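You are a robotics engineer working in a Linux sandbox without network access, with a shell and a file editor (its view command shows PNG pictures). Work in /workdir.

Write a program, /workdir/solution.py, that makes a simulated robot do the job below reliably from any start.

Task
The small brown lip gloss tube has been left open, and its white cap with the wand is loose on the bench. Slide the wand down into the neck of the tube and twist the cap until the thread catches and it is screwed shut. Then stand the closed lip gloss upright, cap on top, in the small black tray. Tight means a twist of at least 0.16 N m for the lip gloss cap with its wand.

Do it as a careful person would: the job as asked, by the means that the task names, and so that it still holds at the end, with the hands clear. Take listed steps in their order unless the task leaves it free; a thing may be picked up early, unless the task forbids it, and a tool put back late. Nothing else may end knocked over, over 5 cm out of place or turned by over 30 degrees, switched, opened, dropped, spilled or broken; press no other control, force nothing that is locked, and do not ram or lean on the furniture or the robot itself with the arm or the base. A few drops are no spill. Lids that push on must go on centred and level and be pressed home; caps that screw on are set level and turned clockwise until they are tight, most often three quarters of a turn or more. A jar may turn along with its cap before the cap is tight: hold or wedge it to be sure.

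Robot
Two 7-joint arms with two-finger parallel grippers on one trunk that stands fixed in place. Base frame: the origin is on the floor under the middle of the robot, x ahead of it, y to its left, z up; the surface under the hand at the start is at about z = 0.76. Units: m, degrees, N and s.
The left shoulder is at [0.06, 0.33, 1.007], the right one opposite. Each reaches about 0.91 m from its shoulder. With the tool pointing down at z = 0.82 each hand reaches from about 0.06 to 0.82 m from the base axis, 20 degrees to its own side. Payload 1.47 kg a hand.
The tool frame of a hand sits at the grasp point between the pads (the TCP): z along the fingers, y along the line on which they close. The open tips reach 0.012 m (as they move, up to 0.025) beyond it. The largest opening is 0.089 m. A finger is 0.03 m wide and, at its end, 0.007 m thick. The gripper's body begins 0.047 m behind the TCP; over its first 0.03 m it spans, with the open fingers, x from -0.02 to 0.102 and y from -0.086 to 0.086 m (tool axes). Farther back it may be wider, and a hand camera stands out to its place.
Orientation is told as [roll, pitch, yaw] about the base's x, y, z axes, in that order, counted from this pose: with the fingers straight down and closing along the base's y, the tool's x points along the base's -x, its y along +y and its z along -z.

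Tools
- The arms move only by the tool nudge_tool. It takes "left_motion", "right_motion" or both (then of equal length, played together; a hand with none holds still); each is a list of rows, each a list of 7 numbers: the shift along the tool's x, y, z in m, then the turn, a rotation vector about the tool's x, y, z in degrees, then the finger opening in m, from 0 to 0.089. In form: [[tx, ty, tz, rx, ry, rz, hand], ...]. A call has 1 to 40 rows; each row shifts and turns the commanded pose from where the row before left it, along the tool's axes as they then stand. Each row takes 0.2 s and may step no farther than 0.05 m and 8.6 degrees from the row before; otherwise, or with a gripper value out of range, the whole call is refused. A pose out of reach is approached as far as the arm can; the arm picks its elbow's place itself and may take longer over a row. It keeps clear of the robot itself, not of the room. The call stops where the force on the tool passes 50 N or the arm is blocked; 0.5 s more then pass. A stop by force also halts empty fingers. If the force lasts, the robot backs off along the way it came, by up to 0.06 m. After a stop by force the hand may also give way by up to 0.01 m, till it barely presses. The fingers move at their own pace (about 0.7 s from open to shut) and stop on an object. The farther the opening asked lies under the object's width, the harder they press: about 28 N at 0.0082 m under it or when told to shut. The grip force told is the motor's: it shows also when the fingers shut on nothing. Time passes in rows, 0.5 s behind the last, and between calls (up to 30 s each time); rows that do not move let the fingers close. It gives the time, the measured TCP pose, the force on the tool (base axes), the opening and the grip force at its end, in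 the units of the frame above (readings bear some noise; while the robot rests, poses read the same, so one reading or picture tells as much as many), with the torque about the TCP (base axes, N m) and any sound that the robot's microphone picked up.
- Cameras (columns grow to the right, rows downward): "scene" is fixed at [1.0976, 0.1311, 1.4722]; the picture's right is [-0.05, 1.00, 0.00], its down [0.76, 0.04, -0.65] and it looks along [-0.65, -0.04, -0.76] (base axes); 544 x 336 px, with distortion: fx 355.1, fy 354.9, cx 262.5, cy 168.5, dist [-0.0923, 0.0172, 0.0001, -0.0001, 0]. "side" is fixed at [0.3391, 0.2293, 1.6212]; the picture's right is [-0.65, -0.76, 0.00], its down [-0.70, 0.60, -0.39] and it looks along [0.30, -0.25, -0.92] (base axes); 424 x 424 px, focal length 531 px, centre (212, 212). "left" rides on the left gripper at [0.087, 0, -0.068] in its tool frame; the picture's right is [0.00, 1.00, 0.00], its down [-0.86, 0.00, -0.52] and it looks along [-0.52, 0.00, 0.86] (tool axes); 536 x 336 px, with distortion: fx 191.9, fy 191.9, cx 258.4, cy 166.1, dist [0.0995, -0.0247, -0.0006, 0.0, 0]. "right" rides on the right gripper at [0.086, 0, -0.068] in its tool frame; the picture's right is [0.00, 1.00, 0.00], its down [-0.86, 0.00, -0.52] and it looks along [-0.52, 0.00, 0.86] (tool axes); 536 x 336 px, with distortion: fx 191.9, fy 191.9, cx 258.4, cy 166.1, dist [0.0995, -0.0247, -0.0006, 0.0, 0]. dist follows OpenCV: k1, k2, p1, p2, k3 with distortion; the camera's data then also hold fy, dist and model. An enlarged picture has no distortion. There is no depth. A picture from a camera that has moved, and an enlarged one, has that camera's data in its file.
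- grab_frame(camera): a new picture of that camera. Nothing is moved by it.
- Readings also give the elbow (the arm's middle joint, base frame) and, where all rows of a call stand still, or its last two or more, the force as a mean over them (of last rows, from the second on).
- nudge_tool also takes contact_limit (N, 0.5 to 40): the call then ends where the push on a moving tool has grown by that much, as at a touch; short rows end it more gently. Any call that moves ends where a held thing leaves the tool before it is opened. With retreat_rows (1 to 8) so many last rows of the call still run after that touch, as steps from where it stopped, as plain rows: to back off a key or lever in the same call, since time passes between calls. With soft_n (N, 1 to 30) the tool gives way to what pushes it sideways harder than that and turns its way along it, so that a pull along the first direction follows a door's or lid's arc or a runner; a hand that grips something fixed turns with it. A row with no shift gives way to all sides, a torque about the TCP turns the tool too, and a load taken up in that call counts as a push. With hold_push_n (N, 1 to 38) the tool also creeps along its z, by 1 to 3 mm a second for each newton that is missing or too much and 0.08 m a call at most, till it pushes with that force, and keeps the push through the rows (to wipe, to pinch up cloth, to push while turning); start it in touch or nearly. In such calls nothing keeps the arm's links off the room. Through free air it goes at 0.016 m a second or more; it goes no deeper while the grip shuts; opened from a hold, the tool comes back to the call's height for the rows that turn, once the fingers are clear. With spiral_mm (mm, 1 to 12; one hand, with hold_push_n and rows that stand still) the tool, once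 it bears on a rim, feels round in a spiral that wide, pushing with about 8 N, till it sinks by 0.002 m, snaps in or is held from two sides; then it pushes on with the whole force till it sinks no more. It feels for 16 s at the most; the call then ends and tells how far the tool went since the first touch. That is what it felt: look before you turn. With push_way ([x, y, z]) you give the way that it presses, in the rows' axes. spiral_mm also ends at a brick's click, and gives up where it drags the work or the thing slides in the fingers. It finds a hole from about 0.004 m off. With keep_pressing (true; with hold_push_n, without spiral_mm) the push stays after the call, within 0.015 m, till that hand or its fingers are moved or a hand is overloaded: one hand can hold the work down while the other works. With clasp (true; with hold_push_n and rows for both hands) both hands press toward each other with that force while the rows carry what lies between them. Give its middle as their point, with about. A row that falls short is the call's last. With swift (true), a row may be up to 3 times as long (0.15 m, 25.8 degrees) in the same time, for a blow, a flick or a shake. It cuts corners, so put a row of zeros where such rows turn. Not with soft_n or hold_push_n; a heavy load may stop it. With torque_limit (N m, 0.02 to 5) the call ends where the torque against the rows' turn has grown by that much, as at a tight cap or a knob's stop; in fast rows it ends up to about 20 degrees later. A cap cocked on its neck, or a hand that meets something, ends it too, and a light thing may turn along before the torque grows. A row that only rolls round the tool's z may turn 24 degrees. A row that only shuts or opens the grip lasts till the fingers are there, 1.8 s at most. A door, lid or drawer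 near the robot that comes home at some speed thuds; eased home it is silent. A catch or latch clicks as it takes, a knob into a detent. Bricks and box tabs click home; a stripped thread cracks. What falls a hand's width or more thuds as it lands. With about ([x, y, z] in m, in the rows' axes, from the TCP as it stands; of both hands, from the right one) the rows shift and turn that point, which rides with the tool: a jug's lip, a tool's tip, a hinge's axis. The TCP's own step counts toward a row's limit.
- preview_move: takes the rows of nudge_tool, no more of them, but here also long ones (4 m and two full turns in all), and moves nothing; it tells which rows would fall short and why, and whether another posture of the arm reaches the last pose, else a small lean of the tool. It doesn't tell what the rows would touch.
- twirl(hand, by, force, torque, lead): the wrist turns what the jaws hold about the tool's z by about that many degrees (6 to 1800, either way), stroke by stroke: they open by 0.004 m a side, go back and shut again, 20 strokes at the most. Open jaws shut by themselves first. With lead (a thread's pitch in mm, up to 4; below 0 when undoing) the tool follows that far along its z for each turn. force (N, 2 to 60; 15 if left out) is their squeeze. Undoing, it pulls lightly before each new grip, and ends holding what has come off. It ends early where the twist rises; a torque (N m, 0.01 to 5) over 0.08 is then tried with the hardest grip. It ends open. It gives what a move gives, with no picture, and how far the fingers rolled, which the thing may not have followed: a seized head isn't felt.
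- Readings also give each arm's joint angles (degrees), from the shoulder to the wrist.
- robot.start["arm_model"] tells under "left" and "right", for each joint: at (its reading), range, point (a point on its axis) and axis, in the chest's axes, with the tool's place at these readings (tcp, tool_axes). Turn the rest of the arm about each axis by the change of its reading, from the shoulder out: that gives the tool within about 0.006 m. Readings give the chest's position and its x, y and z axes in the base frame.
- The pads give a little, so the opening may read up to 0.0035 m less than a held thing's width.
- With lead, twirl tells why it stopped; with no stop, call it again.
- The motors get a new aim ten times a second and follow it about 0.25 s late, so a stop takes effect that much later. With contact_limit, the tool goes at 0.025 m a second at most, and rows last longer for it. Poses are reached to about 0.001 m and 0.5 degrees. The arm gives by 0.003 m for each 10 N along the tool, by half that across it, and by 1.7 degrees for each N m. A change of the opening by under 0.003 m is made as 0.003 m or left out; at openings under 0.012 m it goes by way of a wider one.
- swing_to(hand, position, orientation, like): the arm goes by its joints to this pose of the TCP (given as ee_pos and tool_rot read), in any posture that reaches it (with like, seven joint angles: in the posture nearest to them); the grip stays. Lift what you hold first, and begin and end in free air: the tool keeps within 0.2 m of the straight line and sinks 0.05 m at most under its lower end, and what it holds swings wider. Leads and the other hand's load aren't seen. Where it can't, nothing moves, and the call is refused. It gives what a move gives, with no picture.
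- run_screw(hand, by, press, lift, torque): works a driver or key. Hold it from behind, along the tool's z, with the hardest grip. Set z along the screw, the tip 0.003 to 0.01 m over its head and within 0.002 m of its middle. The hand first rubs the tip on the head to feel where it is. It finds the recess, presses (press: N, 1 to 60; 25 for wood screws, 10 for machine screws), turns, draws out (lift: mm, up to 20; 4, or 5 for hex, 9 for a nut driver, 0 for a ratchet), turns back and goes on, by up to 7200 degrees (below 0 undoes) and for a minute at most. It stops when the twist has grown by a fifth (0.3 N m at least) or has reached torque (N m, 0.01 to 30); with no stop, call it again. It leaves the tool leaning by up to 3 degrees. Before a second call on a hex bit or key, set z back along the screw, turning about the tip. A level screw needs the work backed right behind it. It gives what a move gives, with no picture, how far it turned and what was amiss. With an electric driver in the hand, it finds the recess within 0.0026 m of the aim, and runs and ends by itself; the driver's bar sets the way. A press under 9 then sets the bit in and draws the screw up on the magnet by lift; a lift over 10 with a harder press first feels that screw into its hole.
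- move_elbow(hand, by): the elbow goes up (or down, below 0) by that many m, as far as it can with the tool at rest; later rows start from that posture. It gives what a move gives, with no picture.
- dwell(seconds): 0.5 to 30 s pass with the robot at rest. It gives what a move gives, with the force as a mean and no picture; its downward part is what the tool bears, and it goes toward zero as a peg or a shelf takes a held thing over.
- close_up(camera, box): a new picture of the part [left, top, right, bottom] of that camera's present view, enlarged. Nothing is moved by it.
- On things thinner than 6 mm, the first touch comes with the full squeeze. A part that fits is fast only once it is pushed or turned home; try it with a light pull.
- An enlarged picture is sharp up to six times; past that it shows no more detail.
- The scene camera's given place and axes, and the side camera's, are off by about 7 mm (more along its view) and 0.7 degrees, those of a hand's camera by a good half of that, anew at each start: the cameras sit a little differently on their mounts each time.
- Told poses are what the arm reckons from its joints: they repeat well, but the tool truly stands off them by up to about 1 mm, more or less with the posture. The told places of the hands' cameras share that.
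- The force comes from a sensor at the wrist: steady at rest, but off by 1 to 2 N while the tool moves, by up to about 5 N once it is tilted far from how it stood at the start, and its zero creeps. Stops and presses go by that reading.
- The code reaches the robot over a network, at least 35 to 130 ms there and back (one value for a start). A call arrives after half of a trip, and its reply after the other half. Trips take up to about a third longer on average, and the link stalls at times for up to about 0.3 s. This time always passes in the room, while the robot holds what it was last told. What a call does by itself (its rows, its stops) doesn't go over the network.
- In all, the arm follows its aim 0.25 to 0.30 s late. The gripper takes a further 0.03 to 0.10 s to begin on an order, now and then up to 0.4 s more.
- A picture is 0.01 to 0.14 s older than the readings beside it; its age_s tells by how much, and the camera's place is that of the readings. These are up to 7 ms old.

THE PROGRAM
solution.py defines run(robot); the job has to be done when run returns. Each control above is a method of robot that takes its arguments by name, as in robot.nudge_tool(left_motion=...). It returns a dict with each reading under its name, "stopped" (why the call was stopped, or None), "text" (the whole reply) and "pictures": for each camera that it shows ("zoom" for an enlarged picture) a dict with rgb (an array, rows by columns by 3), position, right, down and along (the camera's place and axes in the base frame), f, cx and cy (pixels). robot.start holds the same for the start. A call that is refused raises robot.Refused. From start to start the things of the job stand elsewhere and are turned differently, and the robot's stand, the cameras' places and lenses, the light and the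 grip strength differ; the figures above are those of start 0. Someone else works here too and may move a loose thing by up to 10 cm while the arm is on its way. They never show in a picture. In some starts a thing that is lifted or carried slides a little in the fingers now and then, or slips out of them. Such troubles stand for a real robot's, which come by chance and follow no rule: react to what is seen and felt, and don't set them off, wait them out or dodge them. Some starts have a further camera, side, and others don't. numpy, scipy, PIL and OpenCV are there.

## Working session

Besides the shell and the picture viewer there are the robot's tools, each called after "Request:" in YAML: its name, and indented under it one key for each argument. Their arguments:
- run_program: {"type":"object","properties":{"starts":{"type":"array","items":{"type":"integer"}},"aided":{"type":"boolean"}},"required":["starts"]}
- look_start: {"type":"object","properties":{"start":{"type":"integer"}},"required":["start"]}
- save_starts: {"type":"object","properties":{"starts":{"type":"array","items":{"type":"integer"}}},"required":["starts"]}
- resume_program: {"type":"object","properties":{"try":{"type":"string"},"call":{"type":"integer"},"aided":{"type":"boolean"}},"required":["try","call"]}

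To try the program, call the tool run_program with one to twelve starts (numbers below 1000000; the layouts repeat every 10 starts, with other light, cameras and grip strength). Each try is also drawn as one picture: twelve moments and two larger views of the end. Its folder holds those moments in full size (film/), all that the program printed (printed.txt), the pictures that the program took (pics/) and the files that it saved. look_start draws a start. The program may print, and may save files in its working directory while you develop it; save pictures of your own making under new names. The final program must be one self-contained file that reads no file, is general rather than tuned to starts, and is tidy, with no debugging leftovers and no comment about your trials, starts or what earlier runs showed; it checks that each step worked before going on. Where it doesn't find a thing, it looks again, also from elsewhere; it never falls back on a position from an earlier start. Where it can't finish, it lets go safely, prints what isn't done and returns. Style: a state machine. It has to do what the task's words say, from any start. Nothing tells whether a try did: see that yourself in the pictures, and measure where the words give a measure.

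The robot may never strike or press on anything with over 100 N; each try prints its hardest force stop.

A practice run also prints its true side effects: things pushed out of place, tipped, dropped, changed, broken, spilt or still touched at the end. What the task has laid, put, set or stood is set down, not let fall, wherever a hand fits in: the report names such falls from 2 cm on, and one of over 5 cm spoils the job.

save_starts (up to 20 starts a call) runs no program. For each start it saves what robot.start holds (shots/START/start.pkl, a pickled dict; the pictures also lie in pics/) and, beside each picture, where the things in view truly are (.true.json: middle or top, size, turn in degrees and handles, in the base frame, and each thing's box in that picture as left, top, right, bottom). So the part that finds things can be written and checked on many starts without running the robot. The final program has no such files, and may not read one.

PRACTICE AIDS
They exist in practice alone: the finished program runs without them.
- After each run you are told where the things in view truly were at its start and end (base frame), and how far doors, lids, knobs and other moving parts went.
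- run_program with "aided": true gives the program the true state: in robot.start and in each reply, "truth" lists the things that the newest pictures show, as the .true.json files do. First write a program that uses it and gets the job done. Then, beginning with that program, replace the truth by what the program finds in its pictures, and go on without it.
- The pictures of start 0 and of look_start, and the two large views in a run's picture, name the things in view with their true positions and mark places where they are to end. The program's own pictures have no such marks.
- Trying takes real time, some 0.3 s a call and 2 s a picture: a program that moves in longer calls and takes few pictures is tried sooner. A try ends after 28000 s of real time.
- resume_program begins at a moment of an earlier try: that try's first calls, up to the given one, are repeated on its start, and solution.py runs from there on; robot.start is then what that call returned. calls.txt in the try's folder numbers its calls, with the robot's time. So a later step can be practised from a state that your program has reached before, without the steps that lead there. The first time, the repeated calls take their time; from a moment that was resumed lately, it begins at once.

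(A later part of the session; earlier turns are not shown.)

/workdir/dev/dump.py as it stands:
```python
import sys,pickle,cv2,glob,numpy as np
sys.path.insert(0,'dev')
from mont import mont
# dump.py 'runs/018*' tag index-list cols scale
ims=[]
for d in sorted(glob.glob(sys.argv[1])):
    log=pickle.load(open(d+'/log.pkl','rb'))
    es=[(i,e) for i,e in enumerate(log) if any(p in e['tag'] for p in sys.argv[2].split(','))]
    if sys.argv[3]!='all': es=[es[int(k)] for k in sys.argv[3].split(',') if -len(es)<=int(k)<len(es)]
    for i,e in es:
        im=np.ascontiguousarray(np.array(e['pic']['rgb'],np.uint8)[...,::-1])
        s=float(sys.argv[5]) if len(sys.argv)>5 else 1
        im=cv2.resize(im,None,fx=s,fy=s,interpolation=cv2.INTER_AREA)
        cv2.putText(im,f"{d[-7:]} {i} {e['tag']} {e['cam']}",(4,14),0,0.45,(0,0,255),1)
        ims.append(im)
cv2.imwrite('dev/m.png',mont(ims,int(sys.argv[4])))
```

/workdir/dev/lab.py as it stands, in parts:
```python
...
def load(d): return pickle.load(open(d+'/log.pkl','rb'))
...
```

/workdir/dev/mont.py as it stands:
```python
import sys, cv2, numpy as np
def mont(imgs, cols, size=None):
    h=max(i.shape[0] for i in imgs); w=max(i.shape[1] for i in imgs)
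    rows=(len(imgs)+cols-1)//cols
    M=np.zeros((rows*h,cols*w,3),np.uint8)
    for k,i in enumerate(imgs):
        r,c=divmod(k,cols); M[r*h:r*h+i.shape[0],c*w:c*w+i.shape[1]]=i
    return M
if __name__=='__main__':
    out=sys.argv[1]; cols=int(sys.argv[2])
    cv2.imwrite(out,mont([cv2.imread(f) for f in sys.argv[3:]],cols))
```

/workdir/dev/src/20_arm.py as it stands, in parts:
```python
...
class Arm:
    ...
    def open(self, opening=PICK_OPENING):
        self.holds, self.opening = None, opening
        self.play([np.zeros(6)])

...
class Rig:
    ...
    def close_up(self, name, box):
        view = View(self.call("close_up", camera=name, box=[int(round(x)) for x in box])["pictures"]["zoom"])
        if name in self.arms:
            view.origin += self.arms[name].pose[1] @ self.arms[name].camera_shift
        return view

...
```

```bash
cd /workdir && head -24 runs/020_start3/printed.txt | cut -c1-260; python3 - <<'E'
import pickle
log=pickle.load(open('runs/020_start3/log.pkl','rb'))
for i,e in enumerate(log[:60]):
    t=e['truth']
    print(i,e['tag'],e['cam'],[(t[n]['centre'],t[n]['yaw'],t[n]['tilt']) for n in t if 'lip' in n])
E
```

```text
[0s pic0] get_ready l[9, 5, 11, 110, -1, 65, -160] r[-82, 28, 98, 112, -29, 75, -155]
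[11s pic12] take_tube l[2, 0, -2, 108, 0, 57, 0] r[-11, 0, 11, 108, 0, 57, 0]
take_tube: the tube slipped out of the left hand
[37s pic18] take_stock l[30, 17, 5, 107, -2, 57, 1] r[-11, 0, 11, 108, 0, 57, 0]
[40s pic18] take_tube l[30, 17, 5, 107, -2, 57, 1] r[-11, 0, 11, 108, 0, 57, 0]
[65s pic24] take_wand l[30, 38, -34, 140, 3, -82, 20] r[-11, 0, 11, 108, 0, 57, 0]
[84s pic47] size_up l[30, 38, -34, 140, 3, -82, 20] r[3, 8, 26, 120, -4, 53, -149]
size_up: the tube slipped out of the left hand
[96s pic47] take_stock l[33, 39, -33, 141, -6, -88, 21] r[30, 32, -20, 147, -37, -95, 10]
take_stock: the wand slipped out of the right hand
[99s pic47] take_stock l[33, 39, -33, 141, -6, -88, 21] r[26, 32, -21, 148, -27, -94, 10]
[106s pic47] take_tube l[33, 39, -33, 141, -6, -88, 21] r[-21, 0, 21, 108, 0, 57, 0]
take_tube: the tube was not found
[200s pic169] take_stock l[-16, 0, 16, 108, 0, 57, 0] r[-23, 0, 22, 108, 0, 57, 0]
[204s pic169] take_tube l[-16, 0, 16, 108, 0, 57, 0] r[-22, 0, 23, 108, 0, 57, 0]
take_tube: the tube is no longer where it was seen
[240s pic213] take_stock l[-8, 21, 14, 93, -5, 66, 83] r[-24, 0, 24, 108, 0, 57, 0]
[243s pic213] take_tube l[-8, 21, 14, 93, -5, 66, 83] r[-24, 0, 24, 108, 0, 57, 0]
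take_tube: the tube was not found
[334s pic335] take_stock l[-20, 0, 20, 108, 0, 57, 0] r[-26, 0, 26, 108, 0, 57, 0]
[336s pic335] take_tube l[-20, 0, 20, 108, 0, 57, 0] r[-26, 0, 26, 108, 0, 57, 0]
take_tube: the tube is no longer where it was seen
[373s pic379] take_stock l[-13, 22, 20, 93, -8, 67, 84] r[-26, 0, 27, 108, 0, 58, 0]
[376s pic379] take_tube l[-13, 22, 20, 93, -8, 67, 84] r[-26, 0, 27, 108, 0, 58, 0]
0 get_ready:search left [([0.49, 0.02, 0.767], -90.0, 90), ([0.509, -0.1, 0.767], -90.0, 90)]
1 get_ready:search left [([0.49, 0.02, 0.767], -90.0, 90), ([0.509, -0.1, 0.767], -90.0, 90)]
2 get_ready:search left [([0.49, 0.02, 0.767], -90.0, 90), ([0.509, -0.1, 0.767], -90.0, 90)]
3 get_ready:search left [([0.49, 0.02, 0.767], -90.0, 90), ([0.509, -0.1, 0.767], -90.0, 90)]
4 get_ready:search left [([0.49, 0.02, 0.767], -90.0, 90), ([0.509, -0.1, 0.767], -90.0, 90)]
5 get_ready:search left [([0.49, 0.02, 0.767], -90.0, 90), ([0.509, -0.1, 0.767], -90.0, 90)]
6 get_ready:search left [([0.49, 0.02, 0.767], -90.0, 90), ([0.509, -0.1, 0.767], -90.0, 90)]
7 get_ready:search left [([0.49, 0.02, 0.767], -90.0, 90), ([0.509, -0.1, 0.767], -90.0, 90)]
8 get_ready:search left [([0.49, 0.02, 0.767], -90.0, 90), ([0.509, -0.1, 0.767], -90.0, 90)]
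9 get_ready:search left [([0.49, 0.02, 0.767], -90.0, 90), ([0.509, -0.1, 0.767], -90.0, 90)]
10 get_ready:search right [([0.49, 0.02, 0.767], -90.0, 90), ([0.509, -0.1, 0.767], -90.0, 90)]
11 get_ready:search scene [([0.49, 0.02, 0.767], -90.0, 90), ([0.509, -0.1, 0.767], -90.0, 90)]
12 take_tube:search left [([0.49, 0.02, 0.767], -90.0, 90), ([0.509, -0.1, 0.767], -90.0, 90)]
13 take_tube:search right [([0.49, 0.02, 0.767], -90.0, 90), ([0.509, -0.1, 0.767], -90.0, 90)]
14 take_tube:pick left [([0.49, 0.02, 0.767], -90.0, 90), ([0.509, -0.1, 0.767], -90.0, 90)]
15 take_tube:calibrate left [([0.49, 0.02, 0.767], -90.0, 90), ([0.509, -0.1, 0.767], -90.0, 90)]
16 take_tube:pick left [([0.49, 0.02, 0.767], -90.0, 90), ([0.509, -0.1, 0.767], -90.0, 90)]
17 take_tube:pick left [([0.49, 0.02, 0.767], -90.0, 90), ([0.509, -0.1, 0.767], -90.0, 90)]
18 take_tube:search left [([0.48, 0.042, 0.767], 41.0, 90), ([0.509, -0.1, 0.767], -90.0, 90)]
19 take_tube:search right [([0.48, 0.042, 0.767], 41.0, 90), ([0.509, -0.1, 0.767], -90.0, 90)]
20 take_tube:pick left [([0.48, 0.042, 0.767], 41.0, 90), ([0.509, -0.1, 0.767], -90.0, 90)]
21 take_tube:calibrate left [([0.48, 0.042, 0.767], 41.0, 90), ([0.509, -0.1, 0.767], -90.0, 90)]
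22 take_tube:pick left [([0.48, 0.042, 0.767], 41.0, 90), ([0.509, -0.1, 0.767], -90.0, 90)]
23 take_tube:pick left [([0.48, 0.042, 0.767], 41.0, 90), ([0.509, -0.1, 0.767], -90.0, 90)]
24 take_wand:search left [([0.649, 0.33, 0.982], 121.0, 0), ([0.509, -0.1, 0.767], -90.0, 90)]
25 take_wand:search left [([0.649, 0.33, 0.982], 121.0, 0), ([0.509, -0.1, 0.767], -90.0, 90)]
26 take_wand:search left [([0.649, 0.33, 0.982], 121.0, 0), ([0.509, -0.1, 0.767], -90.0, 90)]
27 take_wand:search left [([0.649, 0.33, 0.982], 121.0, 0), ([0.509, -0.1, 0.767], -90.0, 90)]
28 take_wand:search left [([0.649, 0.33, 0.982], 121.0, 0), ([0.509, -0.1, 0.767], -90.0, 90)]
29 take_wand:search left [([0.649, 0.33, 0.982], 121.0, 0), ([0.509, -0.1, 0.767], -90.0, 90)]
30 take_wand:search left [([0.649, 0.33, 0.982], 121.0, 0), ([0.509, -0.1, 0.767], -90.0, 90)]
31 take_wand:search left [([0.649, 0.33, 0.982], 121.0, 0), ([0.509, -0.1, 0.767], -90.0, 90)]
32 take_wand:search left [([0.649, 0.33, 0.982], 121.0, 0), ([0.509, -0.1, 0.767], -90.0, 90)]
33 take_wand:search left [([0.649, 0.33, 0.982], 121.0, 0), ([0.509, -0.1, 0.767], -90.0, 90)]
34 take_wand:search right [([0.649, 0.33, 0.982], 121.0, 0), ([0.509, -0.1, 0.767], -90.0, 90)]
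35 take_wand:search scene [([0.649, 0.33, 0.982], 121.0, 0), ([0.509, -0.1, 0.767], -90.0, 90)]
36 take_wand:search scene [([0.649, 0.33, 0.982], 121.0, 0), ([0.509, -0.1, 0.767], -90.0, 90)]
37 take_wand:search scene [([0.649, 0.33, 0.982], 121.0, 0), ([0.509, -0.1, 0.767], -90.0, 90)]
38 take_wand:search scene [([0.649, 0.33, 0.982], 121.0, 0), ([0.509, -0.1, 0.767], -90.0, 90)]
39 take_wand:search scene [([0.649, 0.33, 0.982], 121.0, 0), ([0.509, -0.1, 0.767], -90.0, 90)]
40 take_wand:search scene [([0.649, 0.33, 0.982], 121.0, 0), ([0.509, -0.1, 0.767], -90.0, 90)]
41 take_wand:search scene [([0.649, 0.33, 0.982], 121.0, 0), ([0.509, -0.1, 0.767], -90.0, 90)]
42 take_wand:search scene [([0.649, 0.33, 0.982], 121.0, 0), ([0.509, -0.1, 0.767], -90.0, 90)]
43 take_wand:pick right [([0.649, 0.33, 0.982], 121.0, 0), ([0.509, -0.1, 0.767], -90.0, 90)]
44 take_wand:calibrate right [([0.649, 0.33, 0.982], 121.0, 0), ([0.509, -0.1, 0.767], -90.0, 90)]
45 take_wand:pick right [([0.649, 0.33, 0.982], 121.0, 0), ([0.509, -0.1, 0.767], -90.0, 90)]
46 take_wand:pick right [([0.649, 0.33, 0.982], 121.0, 0), ([0.509, -0.1, 0.767], -90.0, 90)]
47 take_tube:search left [([0.629, 0.297, 0.79], 117.0, 0), ([0.51, -0.169, 0.767], 161.0, 90)]
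48 take_tube:search left [([0.629, 0.297, 0.79], 117.0, 0), ([0.51, -0.169, 0.767], 161.0, 90)]
49 take_tube:search left [([0.629, 0.297, 0.79], 117.0, 0), ([0.51, -0.169, 0.767], 161.0, 90)]
50 take_tube:search left [([0.629, 0.297, 0.79], 117.0, 0), ([0.51, -0.169, 0.767], 161.0, 90)]
51 take_tube:search left [([0.629, 0.297, 0.79], 117.0, 0), ([0.51, -0.169, 0.767], 161.0, 90)]
52 take_tube:search left [([0.629, 0.297, 0.79], 117.0, 0), ([0.51, -0.169, 0.767], 161.0, 90)]
53 take_tube:search left [([0.629, 0.297, 0.79], 117.0, 0), ([0.51, -0.169, 0.767], 161.0, 90)]
54 take_tube:search left [([0.629, 0.297, 0.79], 117.0, 0), ([0.51, -0.169, 0.767], 161.0, 90)]
55 take_tube:search left [([0.629, 0.297, 0.79], 117.0, 0), ([0.51, -0.169, 0.767], 161.0, 90)]
56 take_tube:search left [([0.629, 0.297, 0.79], 117.0, 0), ([0.51, -0.169, 0.767], 161.0, 90)]
57 take_tube:search right [([0.629, 0.297, 0.79], 117.0, 0), ([0.51, -0.169, 0.767], 161.0, 90)]
58 take_tube:search right [([0.629, 0.297, 0.79], 117.0, 0), ([0.51, -0.169, 0.767], 161.0, 90)]
59 take_tube:search right [([0.629, 0.297, 0.79], 117.0, 0), ([0.51, -0.169, 0.767], 161.0, 90)]
```

View /workdir/runs/020_start3/film.png

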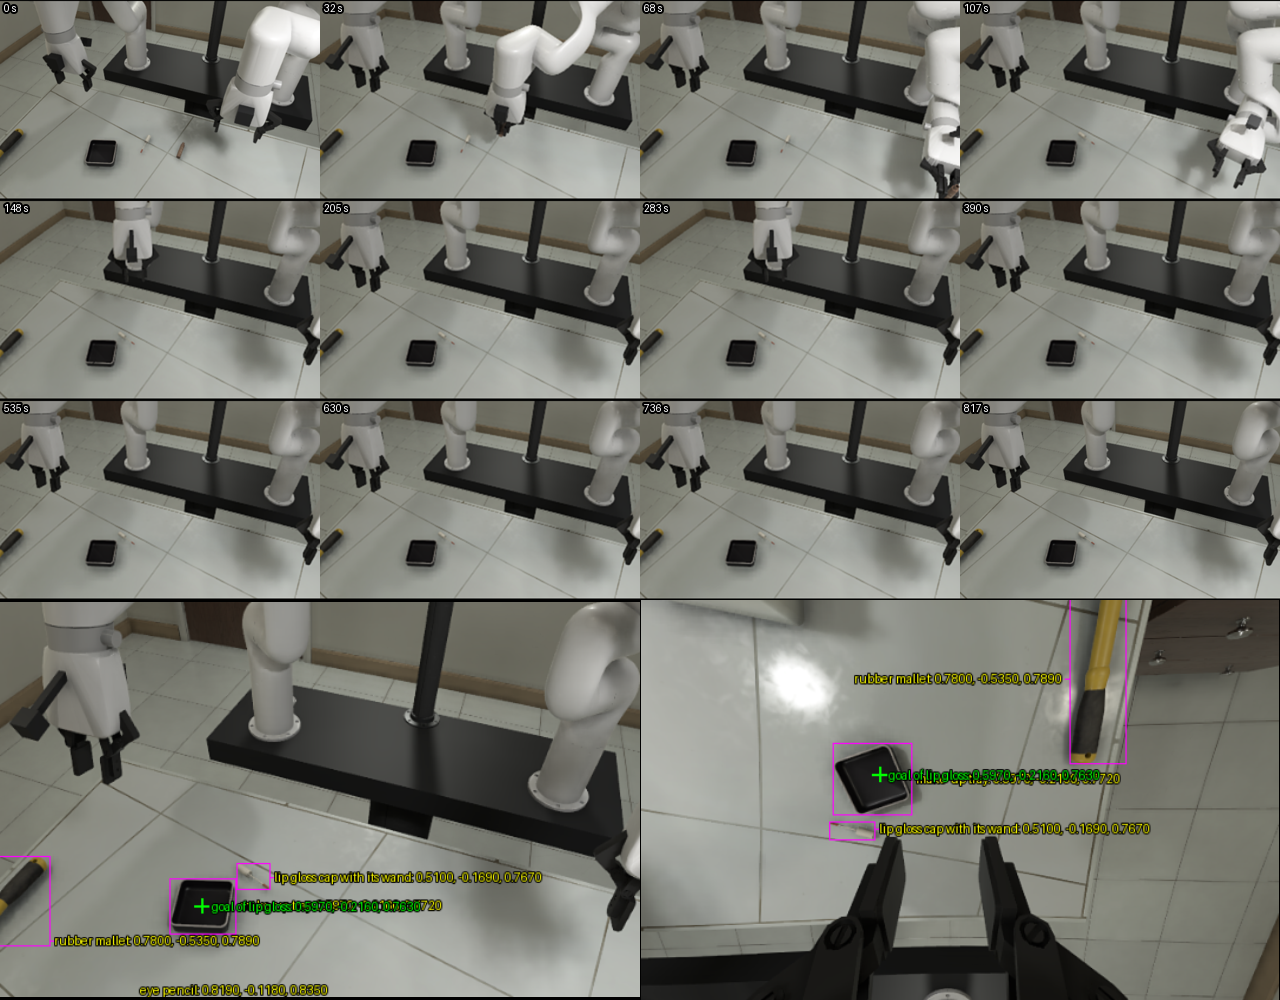

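```bash
cd /workdir && python3 dev/dump.py 'runs/020_start22' screw_shut,insert_wand 4,5,6,7,8,9,10,11,12 3 1.0; sed -n 95,125p runs/020_start22/calls.txt; python3 - <<'E'
import pickle
log=pickle.load(open('runs/020_start22/log.pkl','rb'))
for i,e in enumerate(log[41:58]):
    t=e['truth']
    print(i,e['tag'],e['cam'],[(t[n]['centre'],t[n]['yaw'],t[n]['tilt']) for n in t if 'lip' in n], e['read']['left_ee_pos'],e['read']['right_ee_pos'])
print(t)
E
```

```text
95 105.6 s nudge_tool
96 105.7 s close_up
97 105.8 s close_up
98 112.1 s nudge_tool
99 113.1 s nudge_tool
100 114.3 s nudge_tool
101 115.3 s nudge_tool
102 116.8 s nudge_tool
103 118.0 s nudge_tool
104 121.3 s nudge_tool
105 122.1 s nudge_tool
106 123.5 s nudge_tool
107 124.3 s nudge_tool
108 124.4 s close_up
109 124.5 s close_up
110 125.5 s nudge_tool
111 126.3 s nudge_tool
112 127.1 s nudge_tool
113 145.2 s twirl
114 170.8 s twirl
115 188.4 s twirl
116 206.2 s twirl
117 206.3 s close_up
118 206.3 s close_up
119 207.7 s nudge_tool
120 208.8 s dwell
121 210.1 s nudge_tool
122 210.9 s nudge_tool
123 211.7 s nudge_tool
124 212.5 s nudge_tool
125 213.3 s nudge_tool
0 size_up:size_up right [([0.569, 0.0, 0.949], 128.0, 1), ([0.506, 0.077, 0.944], 41.0, 0)] [0.4932, 0.0913, 0.9698] [0.5592, -0.0145, 0.9418]
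1 size_up:size_up left [([0.569, 0.0, 0.949], 128.0, 2), ([0.506, 0.077, 0.944], 41.0, 0)] [0.4932, 0.0913, 0.9698] [0.5592, -0.0145, 0.9418]
2 insert_wand:sight_tip_and_mouth right [([0.569, -0.001, 0.949], 128.0, 1), ([0.569, -0.001, 1.038], 69.0, 1)] [0.5575, 0.0124, 1.0631] [0.5593, -0.015, 0.9419]
3 insert_wand:sight_tip_and_mouth left [([0.569, -0.001, 0.949], 128.0, 1), ([0.569, -0.001, 1.038], 69.0, 1)] [0.5575, 0.0124, 1.0631] [0.5593, -0.015, 0.9419]
4 insert_wand:sight_tip_and_mouth right [([0.569, -0.001, 0.949], 128.0, 1), ([0.569, 0.001, 1.027], 69.0, 0)] [0.5578, 0.0136, 1.0528] [0.5593, -0.0149, 0.9419]
5 insert_wand:sight_tip_and_mouth left [([0.569, -0.001, 0.949], 128.0, 1), ([0.569, 0.001, 1.027], 69.0, 0)] [0.5578, 0.0136, 1.0528] [0.5593, -0.0149, 0.9419]
6 insert_wand:sight_tip_and_mouth right [([0.569, -0.001, 0.949], 128.0, 1), ([0.569, 0.0, 1.022], 69.0, 1)] [0.5574, 0.0134, 1.0478] [0.5593, -0.0149, 0.9419]
7 insert_wand:sight_tip_and_mouth left [([0.569, -0.001, 0.949], 128.0, 1), ([0.569, 0.0, 1.022], 69.0, 1)] [0.5574, 0.0134, 1.0478] [0.5593, -0.0149, 0.9419]
8 screw_shut:peek right [([0.569, -0.001, 0.949], 128.0, 1), ([0.569, 0.0, 0.97], 69.0, 3)] [0.5704, -0.0016, 1.0427] [0.5593, -0.0149, 0.9418]
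9 screw_shut:peek left [([0.569, -0.001, 0.949], 128.0, 1), ([0.569, 0.0, 0.97], 69.0, 3)] [0.5704, -0.0016, 1.0427] [0.5593, -0.0149, 0.9418]
10 screw_shut:peek right [([0.569, -0.001, 0.949], 128.0, 1), ([0.568, 0.0, 0.97], 79.0, 4)] [0.5695, -0.0017, 1.0114] [0.5593, -0.0149, 0.9419]
11 screw_shut:peek left [([0.569, -0.001, 0.949], 128.0, 1), ([0.568, 0.0, 0.97], 79.0, 4)] [0.5695, -0.0017, 1.0114] [0.5593, -0.0149, 0.9419]
12 screw_shut:peek right [([0.569, -0.001, 0.949], 127.0, 1), ([0.569, 0.0, 0.971], 49.0, 4)] [0.5696, -0.0024, 1.0113] [0.5593, -0.0152, 0.942]
13 screw_shut:peek left [([0.569, -0.001, 0.949], 127.0, 1), ([0.569, 0.0, 0.971], 49.0, 4)] [0.5696, -0.0024, 1.0113] [0.5593, -0.0152, 0.942]
14 screw_shut:peek right [([0.569, -0.001, 0.949], 127.0, 1), ([0.569, 0.0, 0.97], 50.0, 3)] [0.5701, -0.002, 1.0577] [0.5592, -0.0151, 0.942]
15 screw_shut:peek left [([0.569, -0.001, 0.949], 127.0, 1), ([0.569, 0.0, 0.97], 50.0, 3)] [0.5701, -0.002, 1.0577] [0.5592, -0.0151, 0.942]
16 set_down:search left [([0.653, 0.118, 0.898], 141.0, 1), ([0.652, 0.118, 0.919], 62.0, 4)] [0.6489, 0.1187, 0.9401] [0.513, -0.0805, 0.9703]
{'lip gloss': {'name': 'lip gloss', 'centre': [0.653, 0.118, 0.898], 'size': [0.014, 0.014, 0.061], 'yaw': 141.0, 'tilt': 1, 'foot_top_z': [0.868, 0.929]}, 'black make-up tray': {'name': 'black make-up tray', 'top': [0.73, 0.092, 0.763], 'size': [0.08, 0.08], 'yaw': 177.0}, 'lip gloss cap with its wand': {'name': 'lip gloss cap with its wand', 'centre': [0.652, 0.118, 0.919], 'size': [0.014, 0.014, 0.074], 'yaw': 62.0, 'tilt': 4, 'foot_top_z': [0.882, 0.957]}}
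```

View /workdir/dev/m.png

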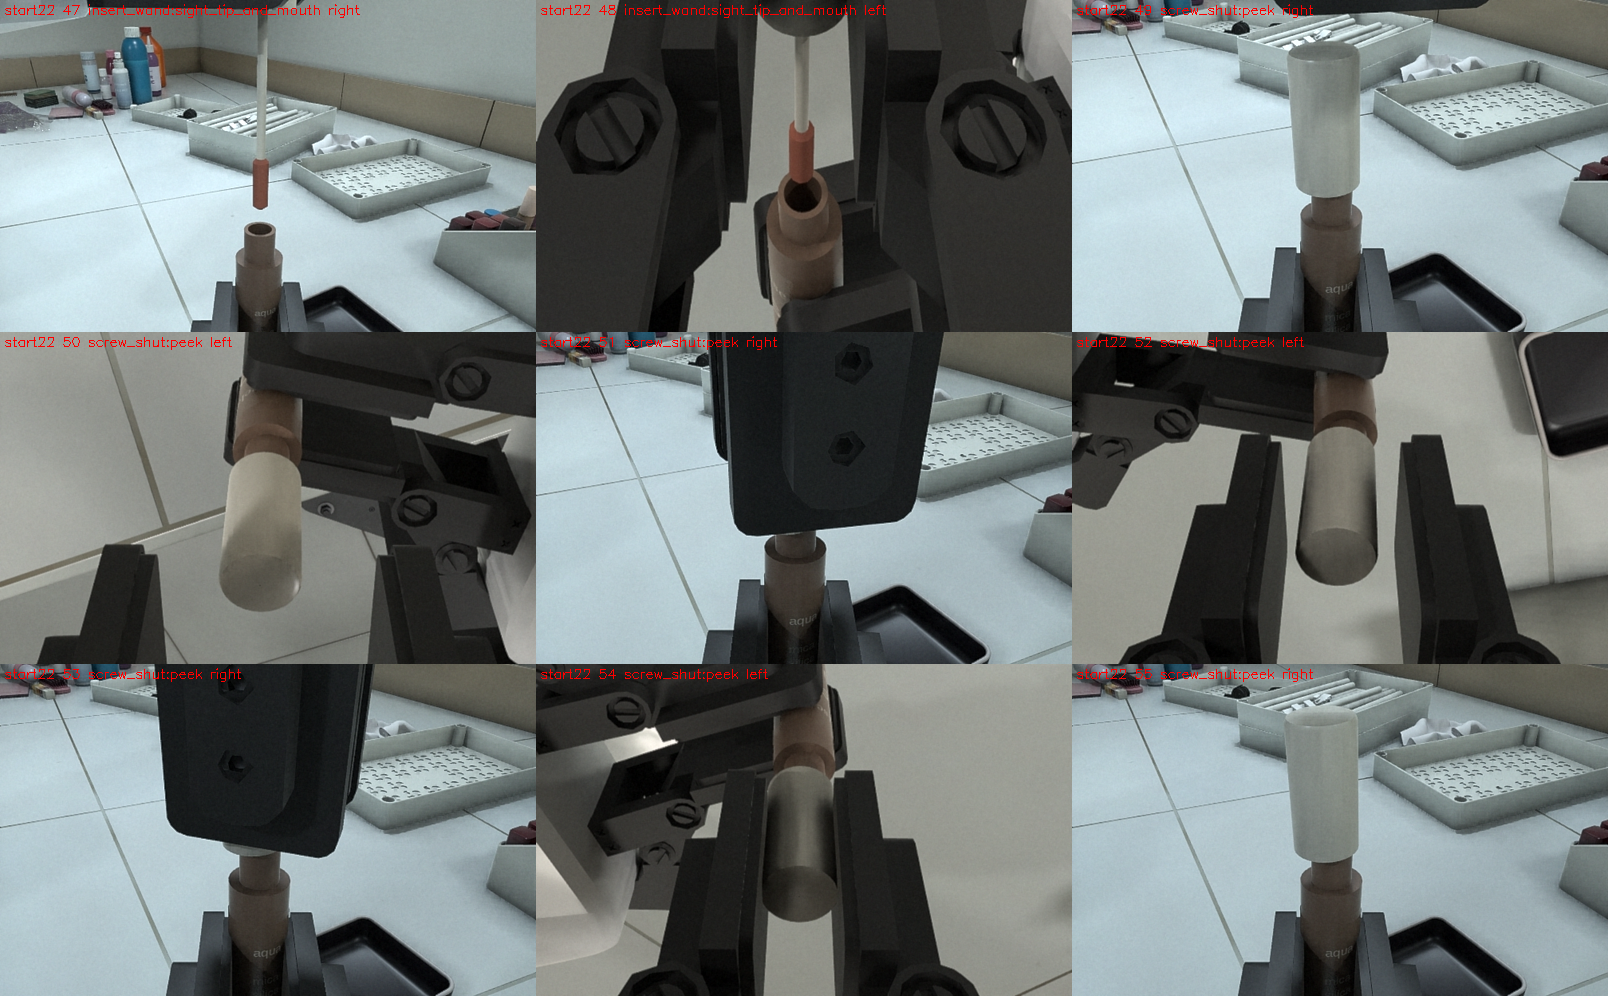

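```bash
cd /workdir && sed -n 108,122p runs/020_start20/calls.txt; cat > solution.py <<'E'
import numpy as np
def show(r,tag):
    print(tag,r['time_s'],r['stopped'],np.array(r['left_ee_pos'])*1000,r['left_wrist_force'],r['right_wrist_force'],r['left_wrist_torque'],r['left_width'])
def truth(robot):
    r=robot.close_up(camera='right',box=[180,60,340,160])
    print('   ',[(t['centre'],t['yaw'],t['tilt']) for t in r['truth'] if t['name'].startswith('lip gloss')])
Z=[0,0,0,0,0,0,0]
def run(robot):
    show(robot.start,'start'); truth(robot)
    r=robot.nudge_tool(left_motion=[Z]*3,hold_push_n=4,spiral_mm=2,push_way=[-1,0,0]); show(r,'spiral'); print(r['text'][:900]); truth(robot)
    for dy,dz in ((0.0012,0),(-0.0012,0.0012),(-0.0012,-0.0012),(0.0008,-0.0008)):
        r=robot.nudge_tool(left_motion=[[0.01,0,0,0,0,0,0],[0,dy,dz,0,0,0,0]]); show(r,'up'); truth(robot)
        r=robot.nudge_tool(left_motion=[[-0.001,0,0,0,0,0,0]]*12,contact_limit=2.0); show(r,'feel'); truth(robot)
        r=robot.nudge_tool(left_motion=[Z]*3,hold_push_n=4,spiral_mm=2,push_way=[-1,0,0]); show(r,'spiral'); print([l for l in r['text'].split('\n') if ':' not in l[:22] or 'stop' in l]); truth(robot)
    r=robot.nudge_tool(left_motion=[[0,0,0,0,0,0,0.03]]); show(r,'open'); truth(robot)
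E
```

```text
108 108.1 s nudge_tool
109 126.2 s twirl
110 154.0 s twirl
111 154.2 s close_up
112 154.3 s close_up
113 155.2 s nudge_tool
114 156.3 s dwell
115 157.3 s nudge_tool
116 158.2 s nudge_tool
117 159.1 s nudge_tool
118 159.9 s nudge_tool
119 160.8 s nudge_tool
120 161.7 s nudge_tool
121 162.6 s nudge_tool
122 163.4 s nudge_tool
```

Request:
resume_program:
  try: "020_start22"
  call: 98
  aided: true

```text
start 22: the program ran to its end; ended at 176 s after 29 calls; force stops 0; side effects: lip gloss is still touched; picture: runs/021_start22/film.png
truly, at the start (base frame, m): lip gloss middle [0.59, 0.12, 0.767], turned -90.0 degrees; black make-up tray top [0.73, 0.092, 0.763], turned 177.0 degrees; lip gloss cap with its wand middle [0.609, 0.0, 0.767], turned -90.0 degrees
truly, at the end (base frame, m): lip gloss middle [0.569, -0.003, 0.941], turned 126.0 degrees; black make-up tray top [0.73, 0.092, 0.763], turned 177.0 degrees; lip gloss cap with its wand middle [0.569, -0.003, 0.956], turned 58.0 degrees; make-up tray middle [0.73, 0.092, 0.772], turned 177.0 degrees; eye pencil middle [0.919, -0.018, 0.835], turned -89.0 degrees; slim lipstick cap middle [0.936, 0.057, 0.828], turned 170.0 degrees; lip crayon middle [0.944, -0.017, 0.827], turned -91.0 degrees; lipstick cap middle [0.937, 0.081, 0.816], turned 172.0 degrees; blusher brush middle [0.964, -0.021, 0.833], turned -89.0 degrees; lipstick cap middle [0.938, 0.106, 0.806], turned 174.0 degrees; lipstick cap middle [0.963, 0.077, 0.814], turned 176.0 degrees; lipstick cap middle [0.962, 0.102, 0.808], turned 169.0 degrees; liner brush middle [0.995, -0.034, 0.847], turned -89.0 degrees
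', 'stopped in row 3 (left hand): it sank and bears again, or is held from two sides; the commanded pose is now the measured one']
    [([0.569, -0.001, 0.946], 127.0, 1), ([0.569, -0.001, 0.962], 58.0, 1)]
up 160.6 None [558.7  14.2 996.7] [0.5, -0.2, 0.1] [0.4, 0.0, 0.3] [0.02, 0.02, -0.04] 0.0132
    [([0.569, -0.001, 0.946], 127.0, 1), ([0.57, 0.001, 0.972], 58.0, 1)]
feel 162.8 stopped in row 8 (left hand): the force on the tool changed by as much as was asked; the commanded pose now lies on the row's line, as far along as the tool got [558.8  13.8 991.1] [0.8, -0.5, 0.8] [0.3, 0.2, -0.7] [-0.02, 0.0, -0.03] 0.0132
    [([0.569, -0.001, 0.945], 127.0, 1), ([0.569, 0.0, 0.966], 58.0, 1)]
spiral 168.4 stopped in row 3 (left hand): it sank and bears again, or is held from two sides; the commanded pose is now the measured one [558.2  11.3 984.7] [1.2, 0.0, 1.9] [0.1, -0.4, -1.7] [0.02, 0.02, -0.03] 0.0132
["left joints allow a turn about the tool's z of: [230.0, -300.0]", 'the left tool went since the first touch: [-0.0007, -0.0024, -0.0046]', 'stopped in row 3 (left hand): it sank and bears again, or is held from two sides; the commanded pose is now the measured one']
    [([0.569, -0.002, 0.944], 126.0, 1), ([0.569, -0.002, 0.96], 58.0, 1)]
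up 169.5 None [556.7  11.4 994.6] [0.6, -0.3, 0.2] [0.0, 0.2, 0.1] [0.01, 0.02, -0.01] 0.0132
    [([0.569, -0.002, 0.944], 126.0, 1), ([0.568, -0.002, 0.97], 58.0, 1)]
feel 171.7 stopped in row 7 (left hand): the force on the tool changed by as much as was asked; the commanded pose now lies on the row's line, as far along as the tool got [557.   11.7 988.9] [0.8, -0.3, 0.8] [0.0, 0.1, -0.8] [-0.01, -0.01, -0.04] 0.0132
    [([0.569, -0.002, 0.943], 126.0, 1), ([0.568, -0.002, 0.964], 58.0, 1)]
spiral 175.0 stopped in row 3 (left hand): it sank and bears again, or is held from two sides; the commanded pose is now the measured one [558.   10.8 982. ] [0.7, -0.3, 1.9] [0.2, -0.5, -1.7] [0.05, 0.03, -0.02] 0.0132
["left joints allow a turn about the tool's z of: [230.0, -300.0]", 'the left tool went since the first touch: [0.0012, -0.0008, -0.0059]', 'stopped in row 3 (left hand): it sank and bears again, or is held from two sides; the commanded pose is now the measured one']
    [([0.569, -0.003, 0.941], 126.0, 1), ([0.569, -0.003, 0.957], 58.0, 1)]
open 176.1 None [558.   10.7 981.7] [0.7, -0.7, 0.2] [0.3, 0.0, 0.0] [0.02, 0.03, -0.01] 0.0303
    [([0.569, -0.003, 0.941], 126.0, 1), ([0.569, -0.003, 0.956], 58.0, 1)]
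```

```bash
cd /workdir && cut -c1-250 runs/021_start22/printed.txt | grep -v "^left_j\|^right_\|^chest"
```

```text
start 112.1 None [557.2  13.3 994.5] [0.6, -0.4, 0.7] [0.5, 0.2, -0.5] [0.01, 0.01, -0.03] 0.0135
    [([0.569, -0.001, 0.948], 128.0, 2), ([0.569, 0.0, 0.969], 69.0, 1)]
spiral 130.2 None [557.2  13.  989.3] [2.6, 0.4, 3.4] [-1.6, -1.1, -3.3] [-0.09, 0.08, 0.0] 0.0135
time_s: 130.2
left_ee_pos: [0.5572, 0.013, 0.9893]
left_tool_rot: [95.0, 89.6, -133.9]
left_wrist_force: [2.6, 0.4, 3.4]
left_mean force: [1.11, 0.12, 3.83]
left_wrist_torque: [-0.09, 0.08, 0.0]
left_width: 0.0135
left_gripper_force: 27.6
left_elbow: [0.2608, 0.2938, 1.2241]
left joints allow a turn about the tool's z of: [230.0, -300.0]
the left tool went since the first touch: [-0.0004, -0.0003, 0.0012]
    [([0.568, -0.001, 0.948], 128.0, 1), ([0.569, 0.0, 0.964], 70.0, 1)]
up 131.3 None [556.5  12.5 995.5] [3.2, 0.9, -1.0] [-2.1, -1.1, 1.1] [0.02, -0.02, 0.01] 0.0135
    [([0.569, -0.001, 0.95], 128.0, 1), ([0.568, -0.001, 0.97], 69.0, 1)]
feel 132.8 stopped in row 4 (left hand): the force on the tool changed by as much as was asked; the commanded pose now lies on the row's line, as far along as the tool got [556.   12.1 994.3] [2.7, 0.4, -0.1] [-1.7, -0.7, 0.1] [0.0, -0.03, -0.02] 0.0
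    [([0.568, -0.001, 0.95], 128.0, 1), ([0.568, -0.001, 0.969], 69.0, 1)]
spiral 151.2 None [556.4  11.7 988.7] [3.0, 1.7, 4.1] [-1.8, -1.6, -4.0] [-0.05, -0.06, -0.05] 0.0132
["left joints allow a turn about the tool's z of: [230.0, -300.0]", 'the left tool went since the first touch: [0.0006, -0.0003, 0.0005]']
    [([0.568, -0.002, 0.948], 127.0, 1), ([0.568, -0.002, 0.964], 58.0, 1)]
up 152.3 None [557.3  10.7 996.1] [0.6, 0.2, -0.2] [0.6, -0.7, 0.6] [0.03, 0.01, -0.04] 0.0132
    [([0.569, -0.001, 0.949], 127.0, 1), ([0.569, -0.002, 0.971], 58.0, 1)]
feel 153.9 stopped in row 5 (left hand): the force on the tool changed by as much as was asked; the commanded pose now lies on the row's line, as far along as the tool got [557.6  11.1 994.2] [0.6, -0.2, 0.8] [0.3, -0.2, -0.6] [-0.02, 0.0, -0.05] 0.0
    [([0.569, -0.001, 0.948], 127.0, 1), ([0.569, -0.002, 0.969], 58.0, 1)]
spiral 159.5 stopped in row 3 (left hand): it sank and bears again, or is held from two sides; the commanded pose is now the measured one [558.4  12.7 986.9] [0.3, -0.2, 2.2] [0.9, -0.2, -1.7] [0.06, 0.06, -0.04] 0.0132
["left joints allow a turn about the tool's z of: [230.0, -300.0]", 'the left tool went since the first touch: [0.0006, 0.0016, -0.0061]', 'stopped in row 3 (left hand): it sank and bears again, or is held from two sides; the commanded pose is now th
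    [([0.569, -0.001, 0.946], 127.0, 1), ([0.569, -0.001, 0.962], 58.0, 1)]
up 160.6 None [558.7  14.2 996.7] [0.5, -0.2, 0.1] [0.4, 0.0, 0.3] [0.02, 0.02, -0.04] 0.0132
    [([0.569, -0.001, 0.946], 127.0, 1), ([0.57, 0.001, 0.972], 58.0, 1)]
feel 162.8 stopped in row 8 (left hand): the force on the tool changed by as much as was asked; the commanded pose now lies on the row's line, as far along as the tool got [558.8  13.8 991.1] [0.8, -0.5, 0.8] [0.3, 0.2, -0.7] [-0.02, 0.0, -0.03] 0.01
    [([0.569, -0.001, 0.945], 127.0, 1), ([0.569, 0.0, 0.966], 58.0, 1)]
spiral 168.4 stopped in row 3 (left hand): it sank and bears again, or is held from two sides; the commanded pose is now the measured one [558.2  11.3 984.7] [1.2, 0.0, 1.9] [0.1, -0.4, -1.7] [0.02, 0.02, -0.03] 0.0132
["left joints allow a turn about the tool's z of: [230.0, -300.0]", 'the left tool went since the first touch: [-0.0007, -0.0024, -0.0046]', 'stopped in row 3 (left hand): it sank and bears again, or is held from two sides; the commanded pose is now 
    [([0.569, -0.002, 0.944], 126.0, 1), ([0.569, -0.002, 0.96], 58.0, 1)]
up 169.5 None [556.7  11.4 994.6] [0.6, -0.3, 0.2] [0.0, 0.2, 0.1] [0.01, 0.02, -0.01] 0.0132
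    [([0.569, -0.002, 0.944], 126.0, 1), ([0.568, -0.002, 0.97], 58.0, 1)]
feel 171.7 stopped in row 7 (left hand): the force on the tool changed by as much as was asked; the commanded pose now lies on the row's line, as far along as the tool got [557.   11.7 988.9] [0.8, -0.3, 0.8] [0.0, 0.1, -0.8] [-0.01, -0.01, -0.04] 0.
    [([0.569, -0.002, 0.943], 126.0, 1), ([0.568, -0.002, 0.964], 58.0, 1)]
spiral 175.0 stopped in row 3 (left hand): it sank and bears again, or is held from two sides; the commanded pose is now the measured one [558.   10.8 982. ] [0.7, -0.3, 1.9] [0.2, -0.5, -1.7] [0.05, 0.03, -0.02] 0.0132
["left joints allow a turn about the tool's z of: [230.0, -300.0]", 'the left tool went since the first touch: [0.0012, -0.0008, -0.0059]', 'stopped in row 3 (left hand): it sank and bears again, or is held from two sides; the commanded pose is now t
    [([0.569, -0.003, 0.941], 126.0, 1), ([0.569, -0.003, 0.957], 58.0, 1)]
open 176.1 None [558.   10.7 981.7] [0.7, -0.7, 0.2] [0.3, 0.0, 0.0] [0.02, 0.03, -0.01] 0.0303
    [([0.569, -0.003, 0.941], 126.0, 1), ([0.569, -0.003, 0.956], 58.0, 1)]
```

```bash
cd /workdir && cat > solution.py <<'E'
import numpy as np
def truth(robot):
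    r=robot.close_up(camera='right',box=[180,60,340,160])
    t={t['name']:t for t in r['truth']}
    a,b=t['lip gloss'],t['lip gloss cap with its wand']
    return f"tube {a['yaw']} rel {(b['yaw']-a['yaw']+180)%360-180} tilt {a['tilt']}"
def row(rz,w): return [0,0,0,0,0,rz,w]
def run(robot):
    print(truth(robot))
    r=robot.nudge_tool(left_motion=[row(0,0.022)]+[row(-20,0.022)]*3)
    print(r['left_joint angles'])
    for name,step,n,opt in (('slow',2,18,{}),('mid',8,5,{}),('fast',24,2,{}),('swift',50,1,{'swift':True})):
        for lim in (0.16,0.19,0.22,None):
            robot.nudge_tool(left_motion=[row(0,0.0)])
            j0=robot.dwell(seconds=0.5)
            o=dict(opt); 
            if lim: o['torque_limit']=lim
            try: r=robot.nudge_tool(left_motion=[row(step,0.0)]*n,**o)
            except robot.Refused as e: print('refused',str(e)[:200]); r=robot.nudge_tool(left_motion=[row(25,0.0)]*2,**o)
            turned=r['left_joint angles'][6]-j0['left_joint angles'][6]
            print(name,lim,bool(r['stopped']),round(turned,1),'tz',j0['left_wrist_torque'][2],r['left_wrist_torque'][2],truth(robot))
            robot.nudge_tool(left_motion=[row(0,0.022)])
            robot.nudge_tool(left_motion=[row(-abs(turned)/3,0.022)]*3)
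E
```

```text
(no output)
```

Request:
resume_program:
  try: "020_start20"
  call: 110
  aided: true

```text
start 20: the program ran to its end; ended at 271 s after 102 calls; force stops 0; side effects: lip gloss is still touched; picture: runs/022_start20/film.png
truly, at the start (base frame, m): lip gloss middle [0.59, 0.12, 0.767], turned -90.0 degrees; black make-up tray top [0.779, 0.133, 0.763], turned -101.0 degrees; lip gloss cap with its wand middle [0.609, 0.0, 0.767], turned -90.0 degrees; make-up tray middle [0.779, 0.133, 0.772], turned -101.0 degrees
truly, at the end (base frame, m): lip gloss middle [0.57, 0.0, 0.952], turned 101.0 degrees; black make-up tray top [0.779, 0.133, 0.763], turned -101.0 degrees; lip gloss cap with its wand middle [0.571, 0.001, 0.964], turned 7.0 degrees; make-up tray middle [0.779, 0.133, 0.772], turned -101.0 degrees; eye pencil middle [0.919, -0.018, 0.835], turned -89.0 degrees; slim lipstick cap middle [0.936, 0.057, 0.828], turned 170.0 degrees; lip crayon middle [0.944, -0.017, 0.827], turned -91.0 degrees; lipstick cap middle [0.937, 0.081, 0.816], turned 172.0 degrees; blusher brush middle [0.964, -0.021, 0.833], turned -89.0 degrees; lipstick cap middle [0.938, 0.106, 0.806], turned 174.0 degrees; lipstick cap middle [0.963, 0.077, 0.814], turned 176.0 degrees; lipstick cap middle [0.962, 0.102, 0.808], turned 169.0 degrees; liner brush middle [0.995, -0.034, 0.847], turned -89.0 degrees
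tube 123.0 rel -93.0 tilt 0
[26.5, 27.4, 8.9, 73.3, -4.3, 79.5, -76.8]
slow 0.16 False -34.1 tz 0.01 0.12 tube 123.0 rel -94.0 tilt 0
slow 0.19 False -34.7 tz 0.02 0.11 tube 123.0 rel -94.0 tilt 0
slow 0.22 False -34.3 tz -0.01 0.1 tube 123.0 rel -94.0 tilt 0
slow None False -34.2 tz 0.01 0.09 tube 123.0 rel -94.0 tilt 0
mid 0.16 False -38.2 tz 0.01 0.08 tube 123.0 rel -94.0 tilt 0
mid 0.19 False -38.0 tz 0.01 0.07 tube 123.0 rel -94.0 tilt 0
mid 0.22 False -38.1 tz 0.01 0.09 tube 122.0 rel -93.0 tilt 0
mid None False -38.2 tz 0.0 0.12 tube 122.0 rel -94.0 tilt 0
fast 0.16 True -45.1 tz 0.01 -0.03 tube 121.0 rel -93.0 tilt 1
fast 0.19 False -45.7 tz 0.01 0.13 tube 120.0 rel -94.0 tilt 0
fast 0.22 False -45.7 tz 0.0 0.12 tube 120.0 rel -94.0 tilt 1
fast None False -46.1 tz 0.0 0.07 tube 103.0 rel -94.0 tilt 1
refused row 1 steps farther than a row can; nothing moved
swift 0.16 False -48.1 tz 0.01 0.08 tube 102.0 rel -94.0 tilt 2
refused row 1 steps farther than a row can; nothing moved
swift 0.19 False -47.8 tz 0.01 0.1 tube 101.0 rel -94.0 tilt 2
refused row 1 steps farther than a row can; nothing moved
swift 0.22 False -47.8 tz 0.01 0.12 tube 101.0 rel -94.0 tilt 2
refused row 1 steps farther than a row can; nothing moved
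swift None False -47.7 tz 0.0 0.15 tube 101.0 rel -95.0 tilt 2
```

```bash
cd /workdir && cat > solution.py <<'E'
import numpy as np
def truth(robot):
    r=robot.close_up(camera='right',box=[180,60,340,160])
    t={t['name']:t for t in r['truth']}
    a,b=t['lip gloss'],t['lip gloss cap with its wand']
    return f"tube {a['yaw']} rel {(b['yaw']-a['yaw']+180)%360-180} tilt {a['tilt']}"
def row(rz,w): return [0,0,0,0,0,rz,w]
def run(robot):
    print(truth(robot))
    r=robot.nudge_tool(left_motion=[row(0,0.022)]+[row(-20,0.022)]*4)
    z=np.mean([robot.dwell(seconds=0.5)['left_wrist_torque'][2] for _ in range(6)]); print('zero',z)
    robot.nudge_tool(left_motion=[row(0,0.0)])
    r=robot.nudge_tool(left_motion=[row(8,0.0)]*5)
    print(r['left_wrist_torque'][2],truth(robot))
    for i in range(24):
        r=robot.nudge_tool(left_motion=[row(2.5,0.0)])
        t=[r['left_wrist_torque'][2]]+[robot.dwell(seconds=0.5)['left_wrist_torque'][2] for _ in range(2)]
        print(i,r['left_joint angles'][6],np.round(np.array(t)-z,3),truth(robot))
    r=robot.nudge_tool(left_motion=[row(0,0.022)])
    for tq in (0.17,0.2,0.3):
        r=robot.twirl(hand='left',by=90,force=60,torque=tq,lead=2); print(tq,r['stopped'],r['fingers rolled'],r['strokes'],r['time_s'],truth(robot))
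    print(r['text'])
E
```

```text
(no output)
```

Request:
resume_program:
  try: "020_start20"
  call: 109
  aided: true

```text
start 20: the program ran to its end; ended at 280 s after 114 calls; force stops 0; side effects: lip gloss is still touched; picture: runs/023_start20/film.png
truly, at the start (base frame, m): lip gloss middle [0.59, 0.12, 0.767], turned -90.0 degrees; black make-up tray top [0.779, 0.133, 0.763], turned -101.0 degrees; lip gloss cap with its wand middle [0.609, 0.0, 0.767], turned -90.0 degrees; make-up tray middle [0.779, 0.133, 0.772], turned -101.0 degrees
truly, at the end (base frame, m): lip gloss middle [0.57, 0.0, 0.952], turned 124.0 degrees; black make-up tray top [0.779, 0.133, 0.763], turned -101.0 degrees; lip gloss cap with its wand middle [0.57, 0.0, 0.964], turned 30.0 degrees; make-up tray middle [0.779, 0.133, 0.772], turned -101.0 degrees; eye pencil middle [0.919, -0.018, 0.835], turned -89.0 degrees; slim lipstick cap middle [0.936, 0.057, 0.828], turned 170.0 degrees; lip crayon middle [0.944, -0.017, 0.827], turned -91.0 degrees; lipstick cap middle [0.937, 0.081, 0.816], turned 172.0 degrees; blusher brush middle [0.964, -0.021, 0.833], turned -89.0 degrees; lipstick cap middle [0.938, 0.106, 0.806], turned 174.0 degrees; lipstick cap middle [0.963, 0.077, 0.814], turned 176.0 degrees; lipstick cap middle [0.962, 0.102, 0.808], turned 169.0 degrees; liner brush middle [0.995, -0.034, 0.847], turned -89.0 degrees
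tube 146.0 rel -18.0 tilt 0
zero 0.0033333333333333327
0.01 tube 146.0 rel -58.0 tilt 0
0 -43.4 [0.007 0.007 0.007] tube 146.0 rel -60.0 tilt 0
1 -45.7 [0.017 0.007 0.007] tube 146.0 rel -63.0 tilt 0
2 -48.3 [0.007 0.007 0.007] tube 146.0 rel -65.0 tilt 0
3 -50.8 [ 0.017  0.007 -0.003] tube 146.0 rel -68.0 tilt 0
4 -53.0 [0.007 0.007 0.007] tube 146.0 rel -70.0 tilt 0
5 -55.4 [0.017 0.007 0.007] tube 146.0 rel -73.0 tilt 0
6 -57.8 [0.007 0.007 0.007] tube 146.0 rel -75.0 tilt 0
7 -60.0 [0.007 0.007 0.007] tube 146.0 rel -77.0 tilt 0
8 -62.8 [0.017 0.017 0.017] tube 146.0 rel -80.0 tilt 0
9 -65.0 [0.047 0.037 0.037] tube 146.0 rel -83.0 tilt 0
10 -67.2 [0.057 0.057 0.047] tube 145.0 rel -83.0 tilt 0
11 -69.6 [0.077 0.057 0.057] tube 145.0 rel -84.0 tilt 0
12 -72.0 [0.087 0.077 0.067] tube 145.0 rel -86.0 tilt 0
13 -74.3 [0.087 0.077 0.067] tube 145.0 rel -87.0 tilt 0
14 -76.6 [0.107 0.097 0.097] tube 145.0 rel -88.0 tilt 0
15 -78.9 [0.127 0.117 0.107] tube 145.0 rel -89.0 tilt 0
16 -81.5 [0.127 0.117 0.107] tube 143.0 rel -90.0 tilt 1
17 -84.0 [0.117 0.107 0.087] tube 140.0 rel -89.0 tilt 1
18 -86.6 [0.087 0.067 0.067] tube 138.0 rel -90.0 tilt 1
19 -88.8 [0.087 0.077 0.077] tube 135.0 rel -89.0 tilt 1
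20 -91.1 [0.127 0.117 0.117] tube 133.0 rel -89.0 tilt 1
21 -93.4 [0.127 0.107 0.097] tube 131.0 rel -89.0 tilt 1
22 -95.8 [0.137 0.117 0.117] tube 130.0 rel -91.0 tilt 1
23 -98.2 [0.157 0.137 0.127] tube 128.0 rel -91.0 tilt 1
0.17 None 90.0 3 242.7 tube 126.0 rel -93.0 tilt 2
0.2 None 90.0 2 264.7 tube 125.0 rel -93.0 tilt 2
0.3 None 90.0 2 279.9 tube 124.0 rel -94.0 tilt 2
time_s: 279.9
left_ee_pos: [0.5703, -0.0004, 1.0105]
left_tool_rot: [-0.6, 0.0, 6.4]
left_wrist_force: [0.1, 0.0, 0.2]
left_mean force: [-0.02, 0.27, 0.2]
left_wrist_torque: [0.0, 0.02, 0.0]
left_width: 0.0208
left_gripper_force: 0.0
left_joint angles: [16.9, 28.5, 22.4, 73.6, -10.2, 79.6, -134.9]
left_elbow: [0.229, 0.258, 1.2409]
right_ee_pos: [0.5589, -0.0156, 0.9401]
right_tool_rot: [-132.5, 90.0, 102.5]
right_wrist_force: [-1.9, -0.7, -0.1]
right_mean force: [-1.91, -0.91, -0.25]
right_wrist_torque: [0.0, 0.02, -0.19]
right_width: 0.0132
right_gripper_force: 22.4
right_joint angles: [23.8, 43.5, -8.3, 125.2, -37.2, -84.2, 11.6]
right_elbow: [0.2821, -0.2399, 1.1841]
chest position: [0.0001, -0.0, 1.0069]
chest axes: [[1.0, 0.0, 0.0], [0.0, 1.0, 0.0], [0.0, 0.0, 1.0]]
fingers rolled: 90.0
strokes: 2
```

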